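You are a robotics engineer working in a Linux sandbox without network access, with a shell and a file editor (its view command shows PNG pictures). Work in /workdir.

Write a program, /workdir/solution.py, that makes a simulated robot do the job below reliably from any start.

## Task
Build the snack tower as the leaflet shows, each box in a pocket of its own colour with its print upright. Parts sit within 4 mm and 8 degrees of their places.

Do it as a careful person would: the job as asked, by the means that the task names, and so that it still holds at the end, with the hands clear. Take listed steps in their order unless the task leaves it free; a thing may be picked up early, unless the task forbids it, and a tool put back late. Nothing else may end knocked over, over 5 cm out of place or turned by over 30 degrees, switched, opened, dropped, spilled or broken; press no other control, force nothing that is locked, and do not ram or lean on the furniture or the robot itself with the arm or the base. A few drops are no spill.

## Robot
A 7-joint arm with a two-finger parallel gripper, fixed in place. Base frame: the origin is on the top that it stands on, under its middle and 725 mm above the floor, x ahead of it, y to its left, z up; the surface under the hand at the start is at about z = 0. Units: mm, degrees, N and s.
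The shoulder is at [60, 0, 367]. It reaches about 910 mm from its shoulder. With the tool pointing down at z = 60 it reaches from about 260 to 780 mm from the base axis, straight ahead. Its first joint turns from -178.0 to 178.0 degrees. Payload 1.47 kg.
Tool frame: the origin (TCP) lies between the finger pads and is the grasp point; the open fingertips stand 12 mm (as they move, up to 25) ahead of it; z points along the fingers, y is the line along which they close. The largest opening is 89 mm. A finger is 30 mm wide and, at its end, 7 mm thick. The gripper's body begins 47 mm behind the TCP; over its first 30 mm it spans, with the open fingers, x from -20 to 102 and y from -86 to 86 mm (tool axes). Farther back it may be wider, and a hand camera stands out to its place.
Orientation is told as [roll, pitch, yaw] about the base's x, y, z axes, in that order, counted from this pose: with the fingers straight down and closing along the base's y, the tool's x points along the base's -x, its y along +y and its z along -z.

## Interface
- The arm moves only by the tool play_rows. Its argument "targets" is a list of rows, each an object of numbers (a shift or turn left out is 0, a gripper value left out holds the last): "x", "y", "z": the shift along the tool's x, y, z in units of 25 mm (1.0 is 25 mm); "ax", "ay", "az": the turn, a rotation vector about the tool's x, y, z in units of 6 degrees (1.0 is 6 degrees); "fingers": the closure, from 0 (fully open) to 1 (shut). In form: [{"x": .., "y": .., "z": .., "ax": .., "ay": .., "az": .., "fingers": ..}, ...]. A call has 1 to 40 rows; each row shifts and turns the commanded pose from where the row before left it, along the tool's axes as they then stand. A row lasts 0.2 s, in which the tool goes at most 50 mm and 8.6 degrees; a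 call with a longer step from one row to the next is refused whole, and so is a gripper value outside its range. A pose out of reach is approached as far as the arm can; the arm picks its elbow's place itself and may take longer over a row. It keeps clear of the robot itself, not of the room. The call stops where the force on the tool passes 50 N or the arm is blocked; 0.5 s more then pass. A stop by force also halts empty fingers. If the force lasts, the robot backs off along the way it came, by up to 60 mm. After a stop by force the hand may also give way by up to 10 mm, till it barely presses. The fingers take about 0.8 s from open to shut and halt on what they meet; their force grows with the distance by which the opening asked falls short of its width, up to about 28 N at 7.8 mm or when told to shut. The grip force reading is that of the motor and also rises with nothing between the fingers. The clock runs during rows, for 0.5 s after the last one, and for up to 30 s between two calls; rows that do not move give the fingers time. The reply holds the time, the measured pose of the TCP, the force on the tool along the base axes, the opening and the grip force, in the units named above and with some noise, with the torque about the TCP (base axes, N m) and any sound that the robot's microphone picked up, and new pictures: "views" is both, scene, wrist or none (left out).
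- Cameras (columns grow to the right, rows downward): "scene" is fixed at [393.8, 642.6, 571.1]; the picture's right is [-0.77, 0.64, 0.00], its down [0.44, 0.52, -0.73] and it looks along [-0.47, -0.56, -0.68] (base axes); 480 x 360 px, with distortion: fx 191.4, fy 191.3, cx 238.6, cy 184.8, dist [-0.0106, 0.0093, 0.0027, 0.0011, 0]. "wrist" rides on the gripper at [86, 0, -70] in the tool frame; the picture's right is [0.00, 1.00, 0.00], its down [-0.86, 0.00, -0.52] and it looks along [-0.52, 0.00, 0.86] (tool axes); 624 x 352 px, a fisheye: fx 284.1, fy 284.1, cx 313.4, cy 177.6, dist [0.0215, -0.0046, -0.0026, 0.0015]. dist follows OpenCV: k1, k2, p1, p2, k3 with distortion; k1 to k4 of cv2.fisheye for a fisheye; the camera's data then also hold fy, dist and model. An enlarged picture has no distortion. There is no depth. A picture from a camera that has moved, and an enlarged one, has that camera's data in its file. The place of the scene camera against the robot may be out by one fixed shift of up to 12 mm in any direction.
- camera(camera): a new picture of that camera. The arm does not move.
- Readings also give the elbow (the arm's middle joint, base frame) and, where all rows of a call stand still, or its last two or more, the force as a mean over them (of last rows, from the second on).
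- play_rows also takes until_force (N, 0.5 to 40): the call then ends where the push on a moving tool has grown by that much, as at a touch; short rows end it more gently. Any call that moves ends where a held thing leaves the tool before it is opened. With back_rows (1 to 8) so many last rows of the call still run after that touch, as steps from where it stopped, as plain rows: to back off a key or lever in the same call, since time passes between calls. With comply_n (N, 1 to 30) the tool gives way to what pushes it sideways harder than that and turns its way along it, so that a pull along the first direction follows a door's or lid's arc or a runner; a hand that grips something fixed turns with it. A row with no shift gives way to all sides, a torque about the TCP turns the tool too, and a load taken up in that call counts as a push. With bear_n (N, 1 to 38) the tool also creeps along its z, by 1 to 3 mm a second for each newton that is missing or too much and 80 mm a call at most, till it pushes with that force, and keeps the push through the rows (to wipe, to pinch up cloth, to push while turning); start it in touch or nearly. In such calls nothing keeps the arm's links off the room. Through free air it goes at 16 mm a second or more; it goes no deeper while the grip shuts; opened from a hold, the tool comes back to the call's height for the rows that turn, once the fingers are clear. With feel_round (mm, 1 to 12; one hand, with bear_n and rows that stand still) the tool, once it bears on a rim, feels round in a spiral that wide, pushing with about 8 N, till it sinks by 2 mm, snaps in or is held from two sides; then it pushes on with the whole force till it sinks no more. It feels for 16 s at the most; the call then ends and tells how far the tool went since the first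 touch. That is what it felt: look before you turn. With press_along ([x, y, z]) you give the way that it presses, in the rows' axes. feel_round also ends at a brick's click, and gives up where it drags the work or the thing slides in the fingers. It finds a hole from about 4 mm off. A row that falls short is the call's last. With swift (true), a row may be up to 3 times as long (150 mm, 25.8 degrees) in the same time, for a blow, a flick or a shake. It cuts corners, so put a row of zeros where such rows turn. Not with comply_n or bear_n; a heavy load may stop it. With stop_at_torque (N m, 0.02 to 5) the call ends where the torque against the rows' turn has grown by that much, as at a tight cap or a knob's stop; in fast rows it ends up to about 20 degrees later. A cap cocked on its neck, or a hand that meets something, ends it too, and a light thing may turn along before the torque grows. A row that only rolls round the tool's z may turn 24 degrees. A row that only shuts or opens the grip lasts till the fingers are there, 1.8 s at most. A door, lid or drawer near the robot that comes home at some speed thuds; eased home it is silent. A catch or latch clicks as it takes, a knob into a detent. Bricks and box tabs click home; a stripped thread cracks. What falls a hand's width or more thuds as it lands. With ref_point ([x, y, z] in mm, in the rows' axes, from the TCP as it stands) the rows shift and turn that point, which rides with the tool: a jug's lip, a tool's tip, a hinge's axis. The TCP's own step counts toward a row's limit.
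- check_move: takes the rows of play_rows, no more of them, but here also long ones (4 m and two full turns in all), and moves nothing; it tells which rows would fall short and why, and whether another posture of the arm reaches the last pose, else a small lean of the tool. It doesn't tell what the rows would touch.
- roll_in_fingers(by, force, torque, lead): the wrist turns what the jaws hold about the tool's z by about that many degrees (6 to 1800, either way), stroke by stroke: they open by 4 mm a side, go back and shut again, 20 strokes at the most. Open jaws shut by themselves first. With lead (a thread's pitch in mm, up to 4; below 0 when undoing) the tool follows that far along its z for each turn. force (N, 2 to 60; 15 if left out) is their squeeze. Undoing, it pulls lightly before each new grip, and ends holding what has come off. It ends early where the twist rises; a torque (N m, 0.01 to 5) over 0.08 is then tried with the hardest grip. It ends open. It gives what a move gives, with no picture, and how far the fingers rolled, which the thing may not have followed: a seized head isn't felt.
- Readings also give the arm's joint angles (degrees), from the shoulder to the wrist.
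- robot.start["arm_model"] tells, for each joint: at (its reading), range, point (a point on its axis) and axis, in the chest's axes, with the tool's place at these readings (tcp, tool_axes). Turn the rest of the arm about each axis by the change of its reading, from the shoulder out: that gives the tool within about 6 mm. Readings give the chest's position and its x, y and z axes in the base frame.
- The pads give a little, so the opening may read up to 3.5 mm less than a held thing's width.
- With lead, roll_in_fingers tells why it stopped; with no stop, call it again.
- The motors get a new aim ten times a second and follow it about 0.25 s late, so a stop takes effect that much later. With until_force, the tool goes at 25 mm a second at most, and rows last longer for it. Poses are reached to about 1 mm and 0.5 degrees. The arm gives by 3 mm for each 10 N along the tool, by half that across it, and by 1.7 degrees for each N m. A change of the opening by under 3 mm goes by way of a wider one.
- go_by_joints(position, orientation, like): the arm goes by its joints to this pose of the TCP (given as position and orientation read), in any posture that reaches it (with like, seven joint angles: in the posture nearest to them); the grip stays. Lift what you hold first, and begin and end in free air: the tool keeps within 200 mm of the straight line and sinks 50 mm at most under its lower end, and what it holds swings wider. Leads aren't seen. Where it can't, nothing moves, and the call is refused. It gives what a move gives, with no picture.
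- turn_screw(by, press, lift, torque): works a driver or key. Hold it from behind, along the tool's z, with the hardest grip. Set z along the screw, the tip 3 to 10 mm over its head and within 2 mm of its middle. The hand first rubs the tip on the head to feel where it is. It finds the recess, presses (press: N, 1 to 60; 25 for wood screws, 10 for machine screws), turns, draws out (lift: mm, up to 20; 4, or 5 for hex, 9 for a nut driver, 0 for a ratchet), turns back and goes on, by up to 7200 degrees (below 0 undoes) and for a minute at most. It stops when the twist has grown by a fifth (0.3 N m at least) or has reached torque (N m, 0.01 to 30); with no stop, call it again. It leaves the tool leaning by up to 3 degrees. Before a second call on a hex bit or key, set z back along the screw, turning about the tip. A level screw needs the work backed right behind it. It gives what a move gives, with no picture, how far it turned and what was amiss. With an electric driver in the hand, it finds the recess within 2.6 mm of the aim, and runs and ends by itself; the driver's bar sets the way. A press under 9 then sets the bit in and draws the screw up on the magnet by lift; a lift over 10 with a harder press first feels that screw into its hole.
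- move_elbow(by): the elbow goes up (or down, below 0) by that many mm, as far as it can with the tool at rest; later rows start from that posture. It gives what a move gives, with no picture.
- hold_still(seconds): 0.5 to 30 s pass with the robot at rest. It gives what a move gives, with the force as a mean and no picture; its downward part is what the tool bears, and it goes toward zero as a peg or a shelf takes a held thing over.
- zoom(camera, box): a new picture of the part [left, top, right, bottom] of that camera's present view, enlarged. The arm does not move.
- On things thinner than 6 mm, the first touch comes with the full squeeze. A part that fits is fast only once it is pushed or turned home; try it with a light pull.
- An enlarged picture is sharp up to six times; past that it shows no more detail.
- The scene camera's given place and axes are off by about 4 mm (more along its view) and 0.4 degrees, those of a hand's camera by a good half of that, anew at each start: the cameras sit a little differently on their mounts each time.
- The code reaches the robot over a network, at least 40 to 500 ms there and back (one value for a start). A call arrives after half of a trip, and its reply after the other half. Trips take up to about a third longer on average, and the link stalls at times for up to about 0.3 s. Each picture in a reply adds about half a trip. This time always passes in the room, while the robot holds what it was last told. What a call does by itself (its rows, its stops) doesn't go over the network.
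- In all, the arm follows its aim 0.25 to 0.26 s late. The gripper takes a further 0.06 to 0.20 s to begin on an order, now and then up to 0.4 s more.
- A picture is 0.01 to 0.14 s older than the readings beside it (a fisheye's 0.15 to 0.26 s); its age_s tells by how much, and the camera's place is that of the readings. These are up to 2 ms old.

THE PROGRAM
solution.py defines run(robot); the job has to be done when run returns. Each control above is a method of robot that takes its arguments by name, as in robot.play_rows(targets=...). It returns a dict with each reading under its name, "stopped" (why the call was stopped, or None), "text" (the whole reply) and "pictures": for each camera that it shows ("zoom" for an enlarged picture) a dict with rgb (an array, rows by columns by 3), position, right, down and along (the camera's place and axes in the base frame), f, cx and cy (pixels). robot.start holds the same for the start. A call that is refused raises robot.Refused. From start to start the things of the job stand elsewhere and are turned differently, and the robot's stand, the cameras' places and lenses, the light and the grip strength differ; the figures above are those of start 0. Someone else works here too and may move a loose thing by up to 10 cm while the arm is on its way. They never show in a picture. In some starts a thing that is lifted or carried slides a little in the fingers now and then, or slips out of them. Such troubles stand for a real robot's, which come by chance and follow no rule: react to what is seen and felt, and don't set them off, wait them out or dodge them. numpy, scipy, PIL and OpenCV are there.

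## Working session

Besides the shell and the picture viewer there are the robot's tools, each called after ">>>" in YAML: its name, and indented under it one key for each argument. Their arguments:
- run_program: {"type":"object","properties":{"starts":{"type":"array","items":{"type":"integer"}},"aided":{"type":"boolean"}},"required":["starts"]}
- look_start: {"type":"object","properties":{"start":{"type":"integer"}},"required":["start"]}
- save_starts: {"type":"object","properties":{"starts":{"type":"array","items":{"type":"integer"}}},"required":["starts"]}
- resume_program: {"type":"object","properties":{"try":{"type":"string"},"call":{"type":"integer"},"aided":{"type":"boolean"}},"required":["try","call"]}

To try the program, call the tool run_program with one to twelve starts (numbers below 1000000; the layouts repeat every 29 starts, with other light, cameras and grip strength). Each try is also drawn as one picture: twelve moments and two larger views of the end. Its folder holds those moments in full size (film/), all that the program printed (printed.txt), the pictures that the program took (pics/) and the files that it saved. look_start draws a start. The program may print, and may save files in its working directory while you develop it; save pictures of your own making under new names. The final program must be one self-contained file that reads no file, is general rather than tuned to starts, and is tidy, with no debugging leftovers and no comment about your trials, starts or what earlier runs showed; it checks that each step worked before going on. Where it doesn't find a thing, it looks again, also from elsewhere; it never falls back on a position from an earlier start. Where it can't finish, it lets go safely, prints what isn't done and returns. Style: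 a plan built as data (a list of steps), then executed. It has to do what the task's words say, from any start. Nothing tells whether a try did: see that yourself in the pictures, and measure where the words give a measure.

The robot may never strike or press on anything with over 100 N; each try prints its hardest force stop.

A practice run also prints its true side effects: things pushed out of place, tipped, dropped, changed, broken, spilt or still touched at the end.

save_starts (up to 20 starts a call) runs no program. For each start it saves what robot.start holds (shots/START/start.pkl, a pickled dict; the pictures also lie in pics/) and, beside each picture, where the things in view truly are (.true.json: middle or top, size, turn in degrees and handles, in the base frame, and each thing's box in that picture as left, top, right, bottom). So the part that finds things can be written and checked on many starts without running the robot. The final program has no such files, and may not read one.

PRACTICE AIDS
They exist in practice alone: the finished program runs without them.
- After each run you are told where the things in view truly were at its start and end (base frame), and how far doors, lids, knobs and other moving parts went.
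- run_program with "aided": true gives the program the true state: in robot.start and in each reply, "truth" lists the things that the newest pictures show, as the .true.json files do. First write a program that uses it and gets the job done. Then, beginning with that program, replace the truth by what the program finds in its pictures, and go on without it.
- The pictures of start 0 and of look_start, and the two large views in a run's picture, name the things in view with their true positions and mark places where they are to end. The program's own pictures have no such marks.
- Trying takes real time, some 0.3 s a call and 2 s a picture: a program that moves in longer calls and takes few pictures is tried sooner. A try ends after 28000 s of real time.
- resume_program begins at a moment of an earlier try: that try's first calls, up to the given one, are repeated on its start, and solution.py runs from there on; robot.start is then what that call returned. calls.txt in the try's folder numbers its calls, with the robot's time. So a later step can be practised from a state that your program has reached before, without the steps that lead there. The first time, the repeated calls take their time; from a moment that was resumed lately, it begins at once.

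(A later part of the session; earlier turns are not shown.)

```bash
cd /workdir; sed -n 68,125p src/p2*; sed -n 1,62p src/p3*
```

```text
WAFER_BOARD = board_kind("wafer board", [
    block(TAN, *size, BOARD_TOP, 20, shift(x, y), np.subtract(size, 8))
    for x, y in lattice([-86, 0, 86], [-88, 0, 88]) for size in [(36, 52) if x * y < 0 else (30, 52)]])
MINT_BOARD = board_kind("mint board", [block(TAN, 30, 48, BOARD_TOP, 20, shift(-93, y), (22, 40)) for y in (-102, -34, 34, 102)]
                        + [cylinder(TAN, 20, BOARD_TOP, 34, shift(40, 92), 7)])

# The table's frame has its x toward the back wall. A second wall stands at its right end,
# and a bench with other work on it adjoins its left end. The arm stays near the table's front.
TABLE_HALF = np.array([400.0, 625.0])
ROOM = [block(DARK, 4000, 4000, -200, 0),
        block(WHITE, 400, 4000, 0, 1600, shift(595)), block(WHITE, 4000, 400, 0, 1600, shift(0, -820)),
        block(HAND, 400, 4000, 0, 1600, shift(-1100)), block(HAND, 700, 600, 0, 90, shift(50, 985)), block(HAND, 300, 600, 0, 290, shift(290, 1100))]


class Thing:
    def __init__(self, kind, pose):
        self.kind, self.pose = kind, pose
        self.carrier = None     # the part of the tower that it sits in
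        self.views = []         # pictures that show it where it is
        self.leans = False      # it doesn't lie flat on the ground
        self.failures = 0       # attempts to move it that came to nothing

    @property
    def solids(self):
        return placed(self.kind.solids, self.pose)

    @property
    def middle(self):
        return (self.pose @ shift(z=self.kind.half[2]))[:3, 3]


@lru_cache(maxsize=None)
def hull_of(kind):
    """Points spread over the thing."""
    points = np.vstack([edges_of(solid, 1e3 * UP, 8)[0] for solid in kind.solids] + [skin_of(solid, 14)[0] for solid in kind.solids])
    return points[np.unique(np.round(points / 9), axis=0, return_index=True)[1]]


def twins(kind, pose):
    """All the poses in which the thing looks as it does in this one."""
    return [pose @ turn("z", 360 * k / kind.fold) for k in range(kind.fold)]


def nearest_twin(kind, pose, like):
    return min(twins(kind, pose), key=lambda twin: apart(twin, like)[1])


def end_for_end(kind, pose):
    return pose @ shift(z=2 * kind.half[2]) @ turn("y", 180)


# ---------------------------------------------------------------- the robot

OPEN = 88.7
SPARE = 14.0      # the open fingers stand this much wider than what they are to take
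DOWN = np.diag([-1.0, 1.0, -1.0, 1.0])     # the tool's pose at orientation zero
PAD_CORNERS = lattice([-14, 14], [1, 6], [-1])

POLE = shift(-100, 170)
STAND = [block(DARK, 270, 345, 68, 100, shift(5, 42.5)), cylinder(DARK, 200, 0, 68),
         cylinder(DARK, 56, 100, 1600, POLE), cylinder(DARK, 84, 100, 122, POLE)]
COLUMN = [cylinder(WHITE, 130, 100, 430, shift(60, 0))]


class Trouble(Exception):
    """Something did not go as planned."""


def gape(width):
    """How far the fingers open for a thing of this width."""
    return np.minimum(width + SPARE, OPEN)


def finger_tip(opening):
    """How far the fingertips stand ahead of the TCP; the fingers swing on 55 mm links."""
    return np.sqrt(55 ** 2 - (opening / 2 - 9) ** 2) - 29.9


def finger_solids(opening):
    """Each finger, and the two links that bend out from it to the knuckle and back to the palm."""
    half, tip, shut = opening / 2, finger_tip(opening), OPEN - opening
    solids = []
    for side in (-1, 1):
        solids += [block(HAND, width, outer - inner, tip - back, tip - front, shift(y=side * (half + (inner + outer) / 2)))
                   for width, inner, outer, front, back in ((30, 0, 7, 0, 40), (22, 1, 13, 10, 44), (30, 3, 24, 36, 60))]
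        knuckle = np.array([0, side * (half + 36 + 0.14 * shut), tip - 80 + 0.2 * shut])
        for end in ((0, side * (half + 16), tip - 50), (0, side * 44, knuckle[2] - 16)):
            way = end - knuckle
            at = shift(*knuckle) @ turn("x", np.degrees(np.arctan2(-way[1], way[2])))
            solids.append(block(HAND, 20, 17, -8.5, norm(way) + 8.5, at))
    return solids


PALM = [block(HAND, 44, 108, -92, -47), block(HAND, 66, 108, -160, -88), block(HAND, 28, 44, -132, -82, shift(-45)),
        block(HAND, 38, 32, -102, -63, shift(91)), block(HAND, 50, 20, -125, -92, shift(58))]     # the last two: the camera


@lru_cache(maxsize=None)
def hand_spheres(opening):
    """Spheres that cover the hand, and the fingertips as they stand once they have closed a little."""
    centres, radii = spheres_of(finger_solids(opening) + PALM)
    tips = np.vstack([(PAD_CORNERS + (0, gap / 2, finger_tip(gap))) * (1, side, 1)
                      for gap in (opening, max(opening - SPARE, 0)) for side in (-1, 1)])
    return np.vstack([centres, tips]), np.r_[radii, np.ones(len(tips))]


def hand_gaps(solids, poses, opening, load=None):
    """The least gap that the hand, and the points of what it holds, leave in each pose."""
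    centres, radii = hand_spheres(opening)
    if load is not None:
        centres, radii = np.vstack([centres, load]), np.r_[radii, np.ones(len(load))]
    return clearance(solids + STAND + COLUMN, carry(poses, centres), radii)
```

>>> run_program:
  starts: [79,80,81,82,83,84,85,86,87,88,89,90]
  aided: false

```text
start 79: the program ran to its end; ended at 1171 s after 619 calls; force stops 0; side effects: none; picture: runs/020_start79/film.png
truly, at the start (base frame, mm): tower base middle [320.0, -311.0, 19.0], turned -85.0 degrees; centre post middle [483.0, -218.0, 21.0], turned -2.0 degrees; red wafer box middle [422.0, 2.0, 48.0], turned -59.0 degrees; blue wafer box middle [524.0, 79.0, 40.0], turned 76.0 degrees; red wafer box middle [351.0, 12.0, 48.0], turned 112.0 degrees; blue wafer box middle [94.0, -392.0, 40.0], turned 53.0 degrees; red wafer box middle [340.0, -95.0, 48.0], turned 176.0 degrees; blue wafer box middle [521.0, 13.0, 40.0], turned 124.0 degrees; red wafer box middle [251.0, -192.0, 15.0], turned 23.0 degrees; blue wafer box middle [311.0, 202.0, 20.0], turned 88.0 degrees; green mint box middle [243.0, -460.0, 28.0], turned -12.0 degrees; green mint box middle [170.0, -349.0, 28.0], turned 170.0 degrees; green mint box middle [130.0, -440.0, 28.0], turned -3.0 degrees; green mint box middle [66.0, -478.0, 28.0], turned -159.0 degrees; upper tier middle [327.0, -783.0, 37.0], turned 27.0 degrees; flower topper middle [423.0, -523.0, 43.0], turned -24.0 degrees
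truly, at the end (base frame, mm): tower base middle [320.0, -311.0, 19.0], turned -85.0 degrees; centre post middle [320.0, -311.0, 62.0], turned -175.0 degrees; red wafer box middle [326.0, -379.0, 52.0], turned -174.0 degrees; blue wafer box middle [373.0, -354.0, 52.0], turned 50.0 degrees; red wafer box middle [389.0, -303.0, 52.0], turned 95.0 degrees; blue wafer box middle [363.0, -258.0, 52.0], turned 140.0 degrees; blue wafer box middle [277.0, -364.0, 52.0], turned -41.0 degrees; red wafer box middle [313.0, -243.0, 52.0], turned 5.0 degrees; blue wafer box middle [268.0, -268.0, 52.0], turned 49.0 degrees; green mint box middle [326.0, -361.0, 132.0], turned 5.0 degrees; green mint box middle [269.0, -315.0, 132.0], turned -85.0 degrees; green mint box middle [316.0, -261.0, 132.0], turned -175.0 degrees; green mint box middle [371.0, -307.0, 132.0], turned -84.0 degrees; upper tier middle [321.0, -311.0, 125.0], turned -175.0 degrees; flower topper middle [320.0, -311.0, 167.0], turned -174.0 degrees; snack tower leaflet middle [596.0, -341.0, 133.0], turned -90.0 degrees
  the centre post slipped out
  the held thing left the tool; the commanded pose is now the measured one
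  lifting: stopped in row 1: the held thing left the tool; the commanded pose is now the measured one
  the red wafer box slipped out
  the arm fell short
  lifting: the arm fell short
  the red wafer box had to be let go
done: centre post into the base
done: red boxes into the red pockets
done: blue boxes into the blue pockets
done: upper tier onto the post
done: green boxes into the green pockets
done: flower into the tier's hub

start 80: the program ran to its end; ended at 994 s after 521 calls; force stops 0; side effects: none; picture: runs/020_start80/film.png
truly, at the start (base frame, mm): tower base middle [336.0, -279.0, 19.0], turned -18.0 degrees; centre post middle [496.0, 162.0, 50.0], turned 74.0 degrees; red wafer box middle [224.0, 241.0, 9.0], turned 34.0 degrees; blue wafer box middle [246.0, 23.0, 48.0], turned 148.0 degrees; red wafer box middle [412.0, -121.0, 40.0], turned -176.0 degrees; blue wafer box middle [320.0, 237.0, 9.0], turned -166.0 degrees; red wafer box middle [139.0, -290.0, 40.0], turned 150.0 degrees; blue wafer box middle [237.0, -71.0, 48.0], turned 175.0 degrees; red wafer box middle [256.0, 79.0, 48.0], turned 54.0 degrees; blue wafer box middle [406.0, -21.0, 48.0], turned -80.0 degrees; green mint box middle [373.0, -485.0, 36.0], turned -70.0 degrees; green mint box middle [122.0, -372.0, 28.0], turned 97.0 degrees; green mint box middle [127.0, -773.0, 28.0], turned -44.0 degrees; green mint box middle [188.0, -799.0, 28.0], turned -123.0 degrees; upper tier middle [441.0, -600.0, 37.0], turned 3.0 degrees; flower topper middle [81.0, -553.0, 35.0], turned 37.0 degrees
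truly, at the end (base frame, mm): tower base middle [336.0, -279.0, 19.0], turned -18.0 degrees; red wafer box middle [400.0, -301.0, 52.0], turned 71.0 degrees; blue wafer box middle [396.0, -249.0, 52.0], turned 117.0 degrees; red wafer box middle [314.0, -344.0, 52.0], turned -19.0 degrees; blue wafer box middle [366.0, -340.0, 52.0], turned 27.0 degrees; blue wafer box middle [275.0, -309.0, 52.0], turned 117.0 degrees; green mint box middle [385.0, -295.0, 132.0], turned 71.0 degrees; green mint box middle [320.0, -328.0, 132.0], turned -18.0 degrees; green mint box middle [352.0, -231.0, 132.0], turned 162.0 degrees; green mint box middle [287.0, -263.0, 132.0], turned 73.0 degrees; upper tier middle [336.0, -279.0, 125.0], turned 162.0 degrees; flower topper middle [337.0, -280.0, 167.0], turned 102.0 degrees; tier board middle [313.0, -589.0, 16.0], turned -91.0 degrees; snack tower leaflet middle [593.0, -270.0, 133.0], turned -90.0 degrees
  the blue wafer box wasn't gripped well
done: centre post into the base
done: red boxes into the red pockets
done: blue boxes into the blue pockets
done: upper tier onto the post
done: green boxes into the green pockets
done: flower into the tier's hub

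start 81: the program ran to its end; ended at 3992 s after 1309 calls; force stops 0; side effects: none; picture: runs/020_start81/film.png
truly, at the start (base frame, mm): tower base middle [315.0, -360.0, 19.0], turned 27.0 degrees; centre post middle [530.0, 95.0, 50.0], turned -136.0 degrees; red wafer box middle [448.0, 76.0, 40.0], turned 99.0 degrees; blue wafer box middle [314.0, 114.0, 48.0], turned -165.0 degrees; red wafer box middle [460.0, -29.0, 9.0], turned 106.0 degrees; blue wafer box middle [323.0, -105.0, 48.0], turned -24.0 degrees; red wafer box middle [387.0, 78.0, 48.0], turned 88.0 degrees; blue wafer box middle [439.0, -142.0, 40.0], turned 88.0 degrees; red wafer box middle [227.0, 75.0, 48.0], turned -52.0 degrees; blue wafer box middle [261.0, -154.0, 40.0], turned -174.0 degrees; green mint box middle [127.0, -273.0, 28.0], turned -28.0 degrees; green mint box middle [441.0, -508.0, 9.0], turned -19.0 degrees; green mint box middle [31.0, -558.0, 28.0], turned 112.0 degrees; green mint box middle [106.0, -414.0, 28.0], turned 145.0 degrees; upper tier middle [382.0, -738.0, 37.0], turned 3.0 degrees; flower topper middle [227.0, -749.0, 43.0], turned -113.0 degrees
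truly, at the end (base frame, mm): tower base middle [316.0, -359.0, 19.0], turned 27.0 degrees; red wafer box middle [255.0, -391.0, 52.0], turned -65.0 degrees; blue wafer box middle [250.0, -338.0, 52.0], turned 71.0 degrees; red wafer box middle [347.0, -419.0, 52.0], turned -154.0 degrees; blue wafer box middle [381.0, -380.0, 52.0], turned -108.0 degrees; red wafer box middle [377.0, -328.0, 52.0], turned -64.0 degrees; blue wafer box middle [336.0, -295.0, 52.0], turned 161.0 degrees; red wafer box middle [284.0, -298.0, 52.0], turned -153.0 degrees; blue wafer box middle [295.0, -424.0, 52.0], turned 162.0 degrees; green mint box middle [295.0, -314.0, 132.0], turned 25.0 degrees; green mint box middle [362.0, -337.0, 132.0], turned 115.0 degrees; green mint box middle [337.0, -406.0, 132.0], turned -153.0 degrees; green mint box middle [270.0, -381.0, 132.0], turned -65.0 degrees; upper tier middle [316.0, -359.0, 125.0], turned -155.0 degrees; flower topper middle [192.0, -972.0, -7.0], turned -26.0 degrees; tier board middle [310.0, -679.0, 16.0], turned -92.0 degrees
  the flower topper wasn't gripped well
  a flower topper can't be found
  a flower topper can't be found
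  a flower topper can't be found
  a flower topper can't be found
  a flower topper can't be found
  a flower topper can't be found
  a flower topper can't be found
  a flower topper can't be found
  a flower topper can't be found
  a flower topper can't be found
  a flower topper can't be found
done: centre post into the base
done: red boxes into the red pockets
done: blue boxes into the blue pockets
done: upper tier onto the post
done: green boxes into the green pockets
NOT DONE: flower into the tier's hub

start 82: the program ran to its end; ended at 1046 s after 527 calls; force stops 0; side effects: none; picture: runs/020_start82/film.png
truly, at the start (base frame, mm): tower base middle [444.0, -9.0, 19.0], turned -45.0 degrees; centre post middle [475.0, 162.0, 50.0], turned 153.0 degrees; red wafer box middle [402.0, 396.0, 40.0], turned 48.0 degrees; blue wafer box middle [1.0, 300.0, 40.0], turned -80.0 degrees; red wafer box middle [368.0, 109.0, 15.0], turned 4.0 degrees; blue wafer box middle [277.0, -143.0, 40.0], turned 76.0 degrees; red wafer box middle [249.0, 95.0, 48.0], turned -25.0 degrees; blue wafer box middle [445.0, 355.0, 40.0], turned -74.0 degrees; red wafer box middle [467.0, 194.0, 20.0], turned 177.0 degrees; blue wafer box middle [301.0, 40.0, 40.0], turned 14.0 degrees; green mint box middle [614.0, 17.0, 28.0], turned -169.0 degrees; green mint box middle [668.0, -168.0, 36.0], turned -177.0 degrees; green mint box middle [514.0, -432.0, 28.0], turned 180.0 degrees; green mint box middle [759.0, -344.0, 36.0], turned -39.0 degrees; upper tier middle [348.0, -272.0, 29.0], turned 97.0 degrees; flower topper middle [588.0, -71.0, 35.0], turned -142.0 degrees
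truly, at the end (base frame, mm): tower base middle [443.0, -9.0, 19.0], turned -45.0 degrees; centre post middle [444.0, -9.0, 62.0], turned 134.0 degrees; red wafer box middle [493.0, 38.0, 52.0], turned 134.0 degrees; blue wafer box middle [444.0, 59.0, 52.0], turned 180.0 degrees; red wafer box middle [395.0, 39.0, 52.0], turned -135.0 degrees; blue wafer box middle [376.0, -8.0, 52.0], turned 89.0 degrees; blue wafer box middle [511.0, -10.0, 52.0], turned -90.0 degrees; red wafer box middle [491.0, -57.0, 52.0], turned 45.0 degrees; blue wafer box middle [443.0, -76.0, 52.0], turned 0.0 degrees; green mint box middle [408.0, -45.0, 132.0], turned -47.0 degrees; green mint box middle [481.0, 26.0, 132.0], turned -46.0 degrees; green mint box middle [479.0, -46.0, 132.0], turned -136.0 degrees; green mint box middle [408.0, 27.0, 132.0], turned -136.0 degrees; upper tier middle [444.0, -10.0, 125.0], turned -46.0 degrees; flower topper middle [444.0, -10.0, 167.0], turned -106.0 degrees; tier board middle [678.0, -239.0, 16.0], turned -46.0 degrees
done: centre post into the base
done: red boxes into the red pockets
done: blue boxes into the blue pockets
done: upper tier onto the post
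done: green boxes into the green pockets
done: flower into the tier's hub

start 83: the program ran to its end; ended at 911 s after 564 calls; force stops 0; side effects: none; picture: runs/020_start83/film.png
truly, at the start (base frame, mm): tower base middle [274.0, -299.0, 19.0], turned 180.0 degrees; centre post middle [764.0, -249.0, 50.0], turned 95.0 degrees; red wafer box middle [656.0, -344.0, 48.0], turned -134.0 degrees; blue wafer box middle [598.0, -339.0, 48.0], turned -92.0 degrees; red wafer box middle [655.0, -252.0, 48.0], turned -12.0 degrees; blue wafer box middle [482.0, -492.0, 11.0], turned 155.0 degrees; red wafer box middle [671.0, -546.0, 40.0], turned 152.0 degrees; blue wafer box middle [780.0, -388.0, 40.0], turned 70.0 degrees; red wafer box middle [421.0, -438.0, 40.0], turned -29.0 degrees; blue wafer box middle [421.0, -361.0, 40.0], turned -57.0 degrees; green mint box middle [174.0, -119.0, 28.0], turned -64.0 degrees; green mint box middle [171.0, -451.0, 28.0], turned -164.0 degrees; green mint box middle [38.0, -401.0, 36.0], turned 71.0 degrees; green mint box middle [-279.0, -267.0, 28.0], turned 121.0 degrees; flower topper middle [128.0, -221.0, 35.0], turned 2.0 degrees; snack tower leaflet middle [239.0, -587.0, 133.0], turned -178.0 degrees
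truly, at the end (base frame, mm): tower base middle [273.0, -299.0, 19.0], turned 179.0 degrees; centre post middle [273.0, -299.0, 62.0], turned -89.0 degrees; red wafer box middle [273.0, -232.0, 52.0], turned -1.0 degrees; blue wafer box middle [224.0, -347.0, 52.0], turned 135.0 degrees; red wafer box middle [273.0, -367.0, 52.0], turned 1.0 degrees; blue wafer box middle [226.0, -251.0, 52.0], turned 46.0 degrees; red wafer box middle [342.0, -300.0, 52.0], turned -90.0 degrees; blue wafer box middle [323.0, -251.0, 52.0], turned -46.0 degrees; red wafer box middle [205.0, -298.0, 52.0], turned 89.0 degrees; blue wafer box middle [321.0, -348.0, 52.0], turned 45.0 degrees; green mint box middle [223.0, -300.0, 132.0], turned -89.0 degrees; green mint box middle [274.0, -351.0, 132.0], turned -179.0 degrees; green mint box middle [325.0, -298.0, 132.0], turned -89.0 degrees; green mint box middle [272.0, -248.0, 132.0], turned -179.0 degrees; upper tier middle [273.0, -299.0, 125.0], turned 91.0 degrees; flower topper middle [272.0, -299.0, 167.0], turned -90.0 degrees
done: centre post into the base
done: red boxes into the red pockets
done: blue boxes into the blue pockets
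done: upper tier onto the post
done: green boxes into the green pockets
done: flower into the tier's hub

start 84: the program ran to its end; ended at 931 s after 546 calls; force stops 0; side effects: none; picture: runs/020_start84/film.png
truly, at the start (base frame, mm): tower base middle [306.0, -321.0, 19.0], turned -87.0 degrees; centre post middle [370.0, -146.0, 58.0], turned -56.0 degrees; red wafer box middle [195.0, 94.0, 48.0], turned 109.0 degrees; blue wafer box middle [201.0, 191.0, 40.0], turned -54.0 degrees; red wafer box middle [78.0, -323.0, 40.0], turned 34.0 degrees; blue wafer box middle [86.0, -252.0, 40.0], turned 70.0 degrees; red wafer box middle [480.0, -126.0, 40.0], turned 150.0 degrees; blue wafer box middle [243.0, -102.0, 48.0], turned -55.0 degrees; red wafer box middle [459.0, -280.0, 40.0], turned 171.0 degrees; blue wafer box middle [442.0, 70.0, 9.0], turned 65.0 degrees; green mint box middle [328.0, -500.0, 36.0], turned -134.0 degrees; green mint box middle [76.0, -469.0, 28.0], turned 88.0 degrees; green mint box middle [61.0, -659.0, 28.0], turned 4.0 degrees; green mint box middle [201.0, -776.0, 9.0], turned 120.0 degrees; upper tier middle [369.0, -757.0, 37.0], turned -148.0 degrees; flower topper middle [101.0, -592.0, 35.0], turned -31.0 degrees
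truly, at the end (base frame, mm): tower base middle [305.0, -321.0, 19.0], turned -87.0 degrees; centre post middle [305.0, -321.0, 62.0], turned -87.0 degrees; blue wafer box middle [355.0, -367.0, 52.0], turned -133.0 degrees; red wafer box middle [373.0, -318.0, 52.0], turned 93.0 degrees; blue wafer box middle [259.0, -371.0, 52.0], turned -41.0 degrees; red wafer box middle [308.0, -389.0, 52.0], turned -177.0 degrees; green mint box middle [308.0, -372.0, 132.0], turned -179.0 degrees; green mint box middle [356.0, -318.0, 132.0], turned 93.0 degrees; green mint box middle [254.0, -323.0, 132.0], turned -87.0 degrees; green mint box middle [302.0, -269.0, 132.0], turned -178.0 degrees; upper tier middle [305.0, -321.0, 125.0], turned 3.0 degrees; flower topper middle [304.0, -320.0, 167.0], turned 2.0 degrees; snack tower leaflet middle [602.0, -389.0, 133.0], turned -90.0 degrees; tier board middle [310.0, -614.0, 16.0], turned -94.0 degrees
  the blue wafer box was touched too early
done: centre post into the base
done: red boxes into the red pockets
done: blue boxes into the blue pockets
done: upper tier onto the post
done: green boxes into the green pockets
done: flower into the tier's hub

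start 85: the program ran to its end; ended at 910 s after 564 calls; force stops 0; side effects: none; picture: runs/020_start85/film.png
truly, at the start (base frame, mm): tower base middle [356.0, -283.0, 19.0], turned -158.0 degrees; centre post middle [313.0, -113.0, 50.0], turned 167.0 degrees; red wafer box middle [366.0, 236.0, 9.0], turned 38.0 degrees; blue wafer box middle [259.0, 113.0, 48.0], turned 32.0 degrees; red wafer box middle [233.0, 244.0, 40.0], turned 149.0 degrees; blue wafer box middle [136.0, -277.0, 40.0], turned -52.0 degrees; red wafer box middle [250.0, -87.0, 48.0], turned 60.0 degrees; blue wafer box middle [349.0, 46.0, 48.0], turned 124.0 degrees; red wafer box middle [491.0, 9.0, 9.0], turned -73.0 degrees; blue wafer box middle [524.0, 66.0, 40.0], turned 3.0 degrees; green mint box middle [107.0, -512.0, 28.0], turned -172.0 degrees; green mint box middle [-18.0, -545.0, 28.0], turned 14.0 degrees; green mint box middle [287.0, -491.0, 36.0], turned -141.0 degrees; green mint box middle [159.0, -697.0, 9.0], turned 127.0 degrees; upper tier middle [414.0, -708.0, 37.0], turned 48.0 degrees; flower topper middle [470.0, -476.0, 24.0], turned -152.0 degrees
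truly, at the end (base frame, mm): tower base middle [356.0, -283.0, 19.0], turned -158.0 degrees; centre post middle [356.0, -283.0, 62.0], turned 113.0 degrees; red wafer box middle [381.0, -346.0, 52.0], turned 23.0 degrees; blue wafer box middle [329.0, -347.0, 52.0], turned -23.0 degrees; red wafer box middle [293.0, -309.0, 52.0], turned 113.0 degrees; blue wafer box middle [293.0, -257.0, 52.0], turned 67.0 degrees; blue wafer box middle [419.0, -309.0, 52.0], turned 66.0 degrees; green mint box middle [403.0, -264.0, 132.0], turned -67.0 degrees; green mint box middle [308.0, -303.0, 132.0], turned -67.0 degrees; green mint box middle [375.0, -331.0, 132.0], turned 23.0 degrees; green mint box middle [336.0, -236.0, 132.0], turned -157.0 degrees; upper tier middle [356.0, -284.0, 125.0], turned -157.0 degrees; flower topper middle [356.0, -285.0, 167.0], turned -37.0 degrees; tier board middle [317.0, -591.0, 16.0], turned -86.0 degrees; snack tower leaflet middle [601.0, -344.0, 133.0], turned -89.0 degrees
done: centre post into the base
done: red boxes into the red pockets
done: blue boxes into the blue pockets
done: upper tier onto the post
done: green boxes into the green pockets
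done: flower into the tier's hub

start 86: the program ran to its end; ended at 883 s after 547 calls; force stops 0; side effects: none; picture: runs/020_start86/film.png
truly, at the start (base frame, mm): tower base middle [314.0, 96.0, 19.0], turned -89.0 degrees; centre post middle [237.0, 323.0, 58.0], turned 39.0 degrees; red wafer box middle [151.0, 586.0, 40.0], turned 124.0 degrees; blue wafer box middle [240.0, 501.0, 48.0], turned -165.0 degrees; red wafer box middle [518.0, 430.0, 40.0], turned 106.0 degrees; blue wafer box middle [297.0, 515.0, 48.0], turned -9.0 degrees; red wafer box middle [330.0, 459.0, 48.0], turned -94.0 degrees; blue wafer box middle [157.0, 307.0, 48.0], turned 25.0 degrees; red wafer box middle [199.0, 434.0, 48.0], turned -30.0 degrees; blue wafer box middle [462.0, 586.0, 40.0], turned 32.0 degrees; green mint box middle [177.0, 15.0, 28.0], turned 3.0 degrees; green mint box middle [203.0, -35.0, 28.0], turned 13.0 degrees; green mint box middle [100.0, -255.0, 28.0], turned 66.0 degrees; green mint box middle [406.0, -63.0, 9.0], turned 16.0 degrees; upper tier middle [358.0, -358.0, 37.0], turned -150.0 degrees; flower topper middle [278.0, -114.0, 43.0], turned -73.0 degrees
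truly, at the end (base frame, mm): tower base middle [314.0, 97.0, 19.0], turned -89.0 degrees; centre post middle [314.0, 98.0, 62.0], turned 1.0 degrees; red wafer box middle [315.0, 29.0, 52.0], turned -178.0 degrees; blue wafer box middle [267.0, 49.0, 52.0], turned 136.0 degrees; red wafer box middle [383.0, 99.0, 52.0], turned -89.0 degrees; blue wafer box middle [265.0, 145.0, 52.0], turned 46.0 degrees; red wafer box middle [246.0, 97.0, 52.0], turned -90.0 degrees; blue wafer box middle [360.0, 146.0, 52.0], turned -44.0 degrees; red wafer box middle [312.0, 166.0, 52.0], turned 1.0 degrees; blue wafer box middle [362.0, 50.0, 52.0], turned -133.0 degrees; green mint box middle [314.0, 149.0, 132.0], turned 2.0 degrees; green mint box middle [262.0, 98.0, 132.0], turned 90.0 degrees; green mint box middle [314.0, 47.0, 132.0], turned -180.0 degrees; green mint box middle [364.0, 98.0, 132.0], turned 90.0 degrees; upper tier middle [314.0, 98.0, 125.0], turned 0.0 degrees; flower topper middle [314.0, 97.0, 167.0], turned -59.0 degrees
done: centre post into the base
done: red boxes into the red pockets
done: blue boxes into the blue pockets
done: upper tier onto the post
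done: green boxes into the green pockets
done: flower into the tier's hub

start 87: the program ran to its end; ended at 1065 s after 731 calls; force stops 0; side effects: none; picture: runs/020_start87/film.png
truly, at the start (base frame, mm): tower base middle [321.0, -197.0, 19.0], turned -65.0 degrees; centre post middle [577.0, 66.0, 50.0], turned -50.0 degrees; red wafer box middle [253.0, 309.0, 20.0], turned 69.0 degrees; blue wafer box middle [486.0, 109.0, 40.0], turned 35.0 degrees; red wafer box middle [316.0, -14.0, 48.0], turned 134.0 degrees; blue wafer box middle [570.0, 225.0, 40.0], turned -110.0 degrees; red wafer box middle [135.0, -289.0, 40.0], turned 66.0 degrees; blue wafer box middle [453.0, 211.0, 40.0], turned -92.0 degrees; red wafer box middle [323.0, 58.0, 48.0], turned -162.0 degrees; blue wafer box middle [209.0, 144.0, 48.0], turned -45.0 degrees; green mint box middle [150.0, -579.0, 9.0], turned 39.0 degrees; green mint box middle [262.0, -495.0, 36.0], turned -15.0 degrees; green mint box middle [74.0, -558.0, 28.0], turned -125.0 degrees; green mint box middle [434.0, -421.0, 36.0], turned 88.0 degrees; upper tier middle [372.0, -530.0, 37.0], turned -97.0 degrees; flower topper middle [289.0, -710.0, 35.0], turned -88.0 degrees
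truly, at the end (base frame, mm): tower base middle [321.0, -197.0, 19.0], turned -65.0 degrees; red wafer box middle [350.0, -259.0, 52.0], turned 23.0 degrees; blue wafer box middle [344.0, -133.0, 52.0], turned -19.0 degrees; red wafer box middle [382.0, -168.0, 52.0], turned 116.0 degrees; blue wafer box middle [385.0, -219.0, 52.0], turned -111.0 degrees; red wafer box middle [259.0, -225.0, 52.0], turned 116.0 degrees; blue wafer box middle [299.0, -261.0, 52.0], turned 160.0 degrees; red wafer box middle [292.0, -136.0, 52.0], turned -155.0 degrees; blue wafer box middle [258.0, -175.0, 52.0], turned -110.0 degrees; green mint box middle [299.0, -152.0, 132.0], turned -154.0 degrees; green mint box middle [343.0, -244.0, 132.0], turned -153.0 degrees; green mint box middle [274.0, -219.0, 132.0], turned -64.0 degrees; green mint box middle [368.0, -175.0, 132.0], turned 116.0 degrees; upper tier middle [321.0, -197.0, 125.0], turned 116.0 degrees; flower topper middle [321.0, -197.0, 167.0], turned 145.0 degrees; snack tower leaflet middle [582.0, -208.0, 133.0], turned -88.0 degrees
  the red wafer box doesn't go in
done: centre post into the base
done: red boxes into the red pockets
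done: blue boxes into the blue pockets
done: upper tier onto the post
done: green boxes into the green pockets
done: flower into the tier's hub

start 88: the program ran to its end; ended at 1023 s after 601 calls; force stops 0; side effects: none; picture: runs/020_start88/film.png
truly, at the start (base frame, mm): tower base middle [274.0, -348.0, 19.0], turned -80.0 degrees; centre post middle [354.0, -70.0, 58.0], turned 79.0 degrees; red wafer box middle [172.0, -210.0, 9.0], turned 140.0 degrees; blue wafer box middle [256.0, 34.0, 48.0], turned -130.0 degrees; red wafer box middle [237.0, -109.0, 48.0], turned -132.0 degrees; blue wafer box middle [569.0, 146.0, 40.0], turned 27.0 degrees; red wafer box middle [406.0, -101.0, 48.0], turned 65.0 degrees; blue wafer box middle [595.0, 49.0, 40.0], turned 81.0 degrees; red wafer box middle [533.0, -69.0, 40.0], turned 116.0 degrees; blue wafer box middle [378.0, 198.0, 40.0], turned 73.0 degrees; green mint box middle [456.0, -350.0, 28.0], turned -87.0 degrees; green mint box middle [147.0, -540.0, 18.0], turned -77.0 degrees; green mint box middle [413.0, -554.0, 36.0], turned 20.0 degrees; green mint box middle [344.0, -589.0, 36.0], turned 165.0 degrees; upper tier middle [430.0, -749.0, 37.0], turned -123.0 degrees; flower topper middle [114.0, -554.0, 35.0], turned 137.0 degrees
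truly, at the end (base frame, mm): tower base middle [274.0, -348.0, 19.0], turned -80.0 degrees; centre post middle [273.0, -348.0, 62.0], turned 10.0 degrees; red wafer box middle [341.0, -336.0, 52.0], turned 100.0 degrees; blue wafer box middle [235.0, -404.0, 52.0], turned 146.0 degrees; red wafer box middle [260.0, -280.0, 52.0], turned -170.0 degrees; blue wafer box middle [329.0, -387.0, 52.0], turned 56.0 degrees; red wafer box middle [206.0, -360.0, 52.0], turned -80.0 degrees; blue wafer box middle [217.0, -310.0, 52.0], turned -125.0 degrees; red wafer box middle [285.0, -416.0, 52.0], turned 10.0 degrees; blue wafer box middle [312.0, -292.0, 52.0], turned 146.0 degrees; green mint box middle [282.0, -398.0, 132.0], turned -172.0 degrees; green mint box middle [266.0, -297.0, 132.0], turned 11.0 degrees; green mint box middle [324.0, -340.0, 132.0], turned -81.0 degrees; green mint box middle [223.0, -356.0, 132.0], turned 100.0 degrees; upper tier middle [274.0, -348.0, 125.0], turned 99.0 degrees; flower topper middle [273.0, -348.0, 167.0], turned 98.0 degrees
  the held thing left the tool; the commanded pose is now the measured one
  the blue wafer box slipped out
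  the held thing left the tool; the commanded pose is now the measured one
  the upper tier slipped out
  the flower topper isn't where it was
done: centre post into the base
done: red boxes into the red pockets
done: blue boxes into the blue pockets
done: upper tier onto the post
done: green boxes into the green pockets
done: flower into the tier's hub

start 89: the program ran to its end; ended at 854 s after 562 calls; force stops 0; side effects: none; picture: runs/020_start89/film.png
truly, at the start (base frame, mm): tower base middle [308.0, -320.0, 19.0], turned -90.0 degrees; centre post middle [348.0, 73.0, 58.0], turned -136.0 degrees; red wafer box middle [332.0, -116.0, 48.0], turned -69.0 degrees; blue wafer box middle [445.0, 168.0, 40.0], turned 21.0 degrees; red wafer box middle [258.0, -175.0, 40.0], turned 171.0 degrees; blue wafer box middle [330.0, -178.0, 40.0], turned -155.0 degrees; red wafer box middle [259.0, -101.0, 48.0], turned -146.0 degrees; blue wafer box middle [517.0, -36.0, 40.0], turned 85.0 degrees; red wafer box middle [442.0, -194.0, 40.0], turned -71.0 degrees; blue wafer box middle [481.0, 30.0, 40.0], turned 78.0 degrees; green mint box middle [173.0, -407.0, 28.0], turned -109.0 degrees; green mint box middle [148.0, -726.0, 9.0], turned -100.0 degrees; green mint box middle [348.0, -627.0, 36.0], turned -155.0 degrees; green mint box middle [432.0, -463.0, 28.0], turned -124.0 degrees; upper tier middle [334.0, -784.0, 37.0], turned 61.0 degrees; flower topper middle [249.0, -467.0, 35.0], turned 102.0 degrees
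truly, at the end (base frame, mm): tower base middle [306.0, -318.0, 19.0], turned -91.0 degrees; centre post middle [306.0, -318.0, 62.0], turned 179.0 degrees; red wafer box middle [305.0, -386.0, 52.0], turned 0.0 degrees; blue wafer box middle [258.0, -365.0, 52.0], turned -46.0 degrees; red wafer box middle [238.0, -316.0, 52.0], turned 89.0 degrees; blue wafer box middle [354.0, -365.0, 52.0], turned -135.0 degrees; red wafer box middle [307.0, -249.0, 52.0], turned 179.0 degrees; blue wafer box middle [355.0, -269.0, 52.0], turned 134.0 degrees; red wafer box middle [375.0, -319.0, 52.0], turned 89.0 degrees; blue wafer box middle [258.0, -269.0, 52.0], turned -136.0 degrees; green mint box middle [357.0, -319.0, 132.0], turned 88.0 degrees; green mint box middle [254.0, -316.0, 132.0], turned 89.0 degrees; green mint box middle [308.0, -267.0, 132.0], turned -1.0 degrees; green mint box middle [305.0, -369.0, 132.0], turned 178.0 degrees; upper tier middle [306.0, -318.0, 125.0], turned -91.0 degrees; flower topper middle [307.0, -318.0, 167.0], turned 149.0 degrees
  the green mint box wasn't gripped well
done: centre post into the base
done: red boxes into the red pockets
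done: blue boxes into the blue pockets
done: upper tier onto the post
done: green boxes into the green pockets
done: flower into the tier's hub

start 90: the program ran to its end; ended at 1159 s after 605 calls; force stops 0; side effects: none; picture: runs/020_start90/film.png
truly, at the start (base frame, mm): tower base middle [431.0, -20.0, 19.0], turned -49.0 degrees; centre post middle [484.0, 154.0, 50.0], turned -151.0 degrees; red wafer box middle [239.0, 102.0, 48.0], turned -50.0 degrees; blue wafer box middle [261.0, 217.0, 48.0], turned 156.0 degrees; red wafer box middle [422.0, 157.0, 9.0], turned 79.0 degrees; blue wafer box middle [393.0, 296.0, 9.0], turned 169.0 degrees; red wafer box middle [355.0, 334.0, 40.0], turned 122.0 degrees; blue wafer box middle [283.0, 396.0, 9.0], turned -54.0 degrees; red wafer box middle [283.0, 45.0, 40.0], turned -55.0 degrees; blue wafer box middle [43.0, 297.0, 40.0], turned -100.0 degrees; green mint box middle [562.0, -122.0, 28.0], turned -169.0 degrees; green mint box middle [466.0, -285.0, 28.0], turned 141.0 degrees; green mint box middle [296.0, -132.0, 28.0], turned -122.0 degrees; green mint box middle [601.0, -504.0, 28.0], turned -84.0 degrees; upper tier middle [801.0, -299.0, 37.0], turned 126.0 degrees; flower topper middle [657.0, -371.0, 43.0], turned 142.0 degrees
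truly, at the end (base frame, mm): tower base middle [431.0, -20.0, 19.0], turned -49.0 degrees; red wafer box middle [483.0, 25.0, 52.0], turned -49.0 degrees; blue wafer box middle [498.0, -25.0, 52.0], turned 85.0 degrees; red wafer box middle [475.0, -73.0, 52.0], turned -139.0 degrees; blue wafer box middle [437.0, 47.0, 52.0], turned -4.0 degrees; red wafer box middle [379.0, -64.0, 52.0], turned -49.0 degrees; blue wafer box middle [427.0, -87.0, 52.0], turned 176.0 degrees; green mint box middle [471.0, 12.0, 132.0], turned 132.0 degrees; green mint box middle [465.0, -59.0, 132.0], turned 38.0 degrees; green mint box middle [394.0, -53.0, 132.0], turned -50.0 degrees; green mint box middle [400.0, 19.0, 132.0], turned -140.0 degrees; upper tier middle [432.0, -20.0, 125.0], turned -50.0 degrees; flower topper middle [432.0, -21.0, 167.0], turned -80.0 degrees; snack tower leaflet middle [662.0, 180.0, 133.0], turned -44.0 degrees; tier board middle [721.0, -263.0, 16.0], turned -42.0 degrees
  the held thing left the tool; the commanded pose is now the measured one
  lifting: stopped in row 1: the held thing left the tool; the commanded pose is now the measured one
  the red wafer box slipped out
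  the held thing left the tool; the commanded pose is now the measured one
  lifting: the arm fell short
  the red wafer box slipped out
done: centre post into the base
done: red boxes into the red pockets
done: blue boxes into the blue pockets
done: upper tier onto the post
done: green boxes into the green pockets
done: flower into the tier's hub
```

```bash
cd /workdir; cp solution.py /tmp/solution_020.py; ls runs/020_start81 runs/020_start81/film; ls runs/020_start81/pics | wc -l; ls runs/020_start81/pics | head -20; cat runs/020_start81/printed.txt; wc -l runs/020_start81/calls.txt
```

```text
runs/020_start81:
calls.txt
film
film.png
pics
printed.txt
solution.py

runs/020_start81/film:
00_0s.png
01_112s.png
02_179s.png
03_341s.png
04_654s.png
05_993s.png
06_1247s.png
07_1769s.png
08_2444s.png
09_3185s.png
10_3547s.png
11_3992s.png
908
000_scene.json
000_scene.png
000_wrist.json
000_wrist.png
008_zoom.json
008_zoom.png
012_zoom.json
012_zoom.png
015_zoom.json
015_zoom.png
018_zoom.json
018_zoom.png
021_zoom.json
021_zoom.png
023_zoom.json
023_zoom.png
026_zoom.json
026_zoom.png
028_zoom.json
028_zoom.png
  the flower topper wasn't gripped well
  a flower topper can't be found
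  a flower topper can't be found
  a flower topper can't be found
  a flower topper can't be found
  a flower topper can't be found
  a flower topper can't be found
  a flower topper can't be found
  a flower topper can't be found
  a flower topper can't be found
  a flower topper can't be found
  a flower topper can't be found
done: centre post into the base
done: red boxes into the red pockets
done: blue boxes into the blue pockets
done: upper tier onto the post
done: green boxes into the green pockets
NOT DONE: flower into the tier's hub
1305 runs/020_start81/calls.txt
```

View /workdir/runs/020_start81/film.png

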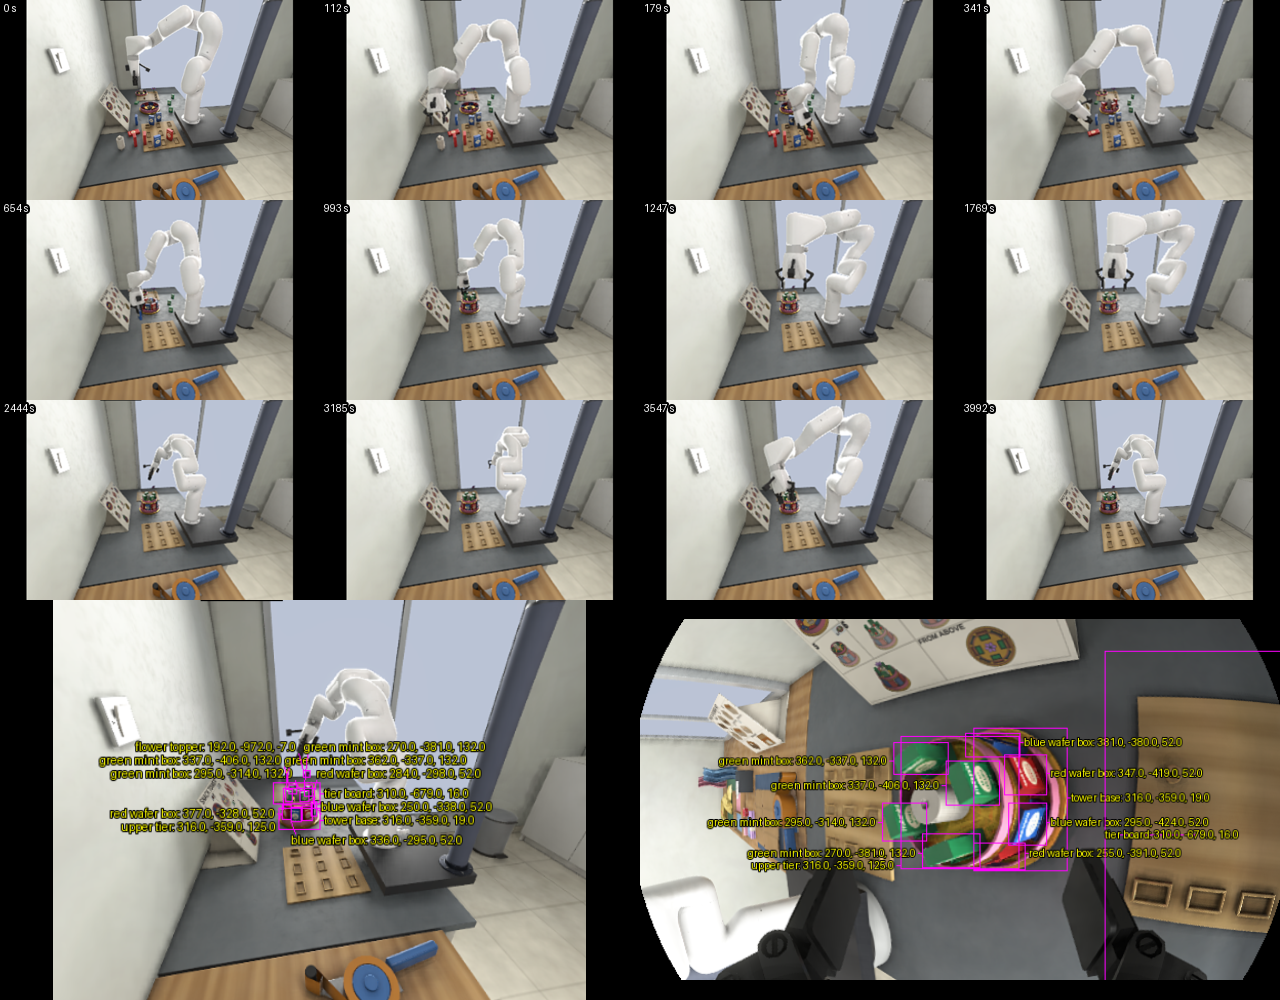

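```bash
cd /workdir; awk 'NR>=1 && NR<=3' runs/020_start81/calls.txt | cut -c1-250; grep -n "" runs/020_start81/calls.txt | awk -F: '$1>=570 && $1<=660' | cut -c1-200
```

```text
1 0.9 s play_rows
2 2.2 s play_rows
3 5.1 s go_by_joints
570:570 1146.2 s go_by_joints
571:571 1147.1 s zoom
572:572 1149.1 s go_by_joints
573:573 1150.0 s zoom
574:574 1152.9 s go_by_joints
575:575 1153.8 s zoom
576:576 1155.8 s go_by_joints
577:577 1156.7 s zoom
578:578 1159.3 s go_by_joints
579:579 1160.1 s zoom
580:580 1162.9 s go_by_joints
581:581 1163.7 s zoom
582:582 1166.8 s go_by_joints
583:583 1167.7 s zoom
584:584 1193.5 s go_by_joints
585:585 1194.4 s zoom
586:586 1196.2 s go_by_joints
587:587 1197.1 s zoom
588:588 1199.8 s go_by_joints
589:589 1200.6 s zoom
590:590 1203.0 s go_by_joints
591:591 1203.8 s zoom
592:592 1206.8 s go_by_joints
593:593 1207.7 s zoom
594:594 1209.9 s go_by_joints
595:595 1210.8 s zoom
596:596 1213.1 s go_by_joints
597:597 1214.0 s zoom
598:598 1247.4 s go_by_joints
599:599 1249.2 s go_by_joints
600:600 1250.1 s zoom
601:601 1253.2 s go_by_joints
602:602 1254.1 s zoom
603:603 1257.2 s go_by_joints
604:604 1258.1 s zoom
605:605 1260.8 s go_by_joints
606:606 1261.7 s zoom
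607:607 1264.9 s go_by_joints
608:608 1265.8 s zoom
609:609 1268.5 s go_by_joints
610:610 1269.4 s zoom
611:611 1271.5 s go_by_joints
612:612 1272.3 s zoom
613:613 1305.6 s go_by_joints
614:614 1306.5 s zoom
615:615 1309.0 s go_by_joints
616:616 1309.9 s zoom
617:617 1312.7 s go_by_joints
618:618 1313.6 s zoom
619:619 1317.0 s go_by_joints
620:620 1317.8 s zoom
621:621 1320.3 s go_by_joints
622:622 1321.2 s zoom
623:623 1324.0 s go_by_joints
624:624 1324.9 s zoom
625:625 1326.8 s go_by_joints
626:626 1327.7 s zoom
627:627 1359.7 s play_rows
628:628 1363.0 s go_by_joints
629:629 1363.9 s zoom
630:630 1366.9 s go_by_joints
631:631 1368.8 s go_by_joints
632:632 1369.7 s zoom
633:633 1372.6 s go_by_joints
634:634 1373.5 s zoom
635:635 1396.9 s play_rows
636:636 1399.5 s go_by_joints
637:637 1401.0 s go_by_joints
638:638 1401.9 s zoom
639:639 1404.8 s go_by_joints
640:640 1405.7 s zoom
641:641 1408.7 s go_by_joints
642:642 1409.6 s zoom
643:643 1412.0 s go_by_joints
644:644 1412.9 s zoom
645:645 1415.9 s go_by_joints
646:646 1416.8 s zoom
647:647 1419.0 s go_by_joints
648:648 1419.9 s zoom
649:649 1423.0 s go_by_joints
650:650 1423.9 s zoom
651:651 1450.8 s go_by_joints
652:652 1451.6 s zoom
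653:653 1453.5 s go_by_joints
654:654 1454.4 s zoom
655:655 1457.1 s go_by_joints
656:656 1457.9 s zoom
657:657 1460.9 s go_by_joints
658:658 1461.8 s zoom
659:659 1464.0 s go_by_joints
660:660 1464.9 s zoom
```

```bash
cd /workdir; sed -n 490,556p runs/020_start81/calls.txt | paste -sd' ' | fold -w 220; ls runs/020_start81/pics | awk -F_ '$1>=495 && $1<=560' | grep png | paste -sd' '; cat dev/mont.py; cat dev/v.py
```

```text
490 946.6 s play_rows 491 947.7 s play_rows 492 948.8 s play_rows 493 951.0 s play_rows 494 952.3 s play_rows 495 954.2 s play_rows 496 956.2 s go_by_joints 497 958.2 s go_by_joints 498 959.1 s zoom 499 961.4 s play_rows
 500 964.1 s go_by_joints 501 964.9 s zoom 502 966.2 s play_rows 503 967.3 s play_rows 504 968.4 s play_rows 505 971.3 s play_rows 506 972.4 s play_rows 507 973.4 s play_rows 508 974.5 s play_rows 509 976.4 s play_rows 5
10 977.7 s play_rows 511 981.0 s go_by_joints 512 983.8 s go_by_joints 513 985.7 s go_by_joints 514 986.5 s zoom 515 988.1 s play_rows 516 989.5 s play_rows 517 990.4 s zoom 518 991.9 s play_rows 519 993.0 s play_rows 52
0 994.1 s play_rows 521 995.2 s play_rows 522 998.8 s play_rows 523 1000.2 s play_rows 524 1002.1 s play_rows 525 1003.0 s zoom 526 1005.3 s go_by_joints 527 1006.2 s zoom 528 1010.0 s play_rows 529 1013.8 s go_by_joints
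 530 1014.7 s zoom 531 1016.0 s play_rows 532 1017.1 s play_rows 533 1018.2 s play_rows 534 1021.1 s play_rows 535 1022.5 s play_rows 536 1024.2 s play_rows 537 1025.6 s play_rows 538 1027.1 s play_rows 539 1029.2 s go_b
y_joints 540 1030.0 s zoom 541 1032.8 s go_by_joints 542 1033.7 s zoom 543 1035.5 s go_by_joints 544 1036.4 s zoom 545 1047.1 s play_rows 546 1049.6 s go_by_joints 547 1050.5 s zoom 548 1054.2 s go_by_joints 549 1056.1 s
 go_by_joints 550 1057.0 s zoom 551 1060.7 s go_by_joints 552 1061.6 s zoom 553 1091.2 s go_by_joints 554 1092.9 s go_by_joints 555 1093.8 s zoom 556 1096.7 s go_by_joints
505_zoom.png 508_zoom.png 510_zoom.png 516_zoom.png 519_zoom.png 522_zoom.png 525_zoom.png 535_zoom.png 539_zoom.png 549_zoom.png 552_zoom.png
import sys,cv2,numpy as np
# usage: mont.py out cols scale rot files...
out,cols,sc,rot=sys.argv[1],int(sys.argv[2]),float(sys.argv[3]),int(sys.argv[4])
ims=[]
for f in sys.argv[5:]:
    im=cv2.imread(f)
    if rot: im=im[::-1,::-1]
    im=cv2.resize(im,None,fx=sc,fy=sc,interpolation=cv2.INTER_AREA if sc<1 else cv2.INTER_CUBIC)
    cv2.putText(im,f.split('/')[-1][:-4],(3,14),0,0.45,(0,255,255),1)
    ims.append(im)
h=max(i.shape[0] for i in ims); w=max(i.shape[1] for i in ims)
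rows=-(-len(ims)//cols)
M=np.zeros((rows*h,cols*w,3),np.uint8)
for k,i in enumerate(ims):
    M[k//cols*h:k//cols*h+i.shape[0],k%cols*w:k%cols*w+i.shape[1]]=i
cv2.imwrite(out,M)
# usage: v.py run n n n ... -> /tmp/m.png
import sys,cv2,numpy as np,glob
run=sys.argv[1]; ns=[]
for a in sys.argv[2:]:
    if '/' in a or 'start' in a: run=a
    elif '-' in a: x,y=map(int,a.split('-')); ns+=[(run,n) for n in range(x,y+1)]
    else: ns.append((run,int(a)))
ims=[cv2.imread(glob.glob(f'/workdir/runs/*{r}')[-1]+f'/v{n:03d}.jpg') for r,n in ns]
cols=min(len(ims),3 if len(ims)<=6 else 4); s=520 if cols<=3 else 400
ims=[cv2.resize(i,(s,s),interpolation=cv2.INTER_AREA) for i in ims]
M=np.zeros((-(-len(ims)//cols)*s,cols*s,3),np.uint8)
for k,i in enumerate(ims): M[k//cols*s:k//cols*s+s,k%cols*s:k%cols*s+s]=i
cv2.imwrite('/tmp/m.png',M)
```

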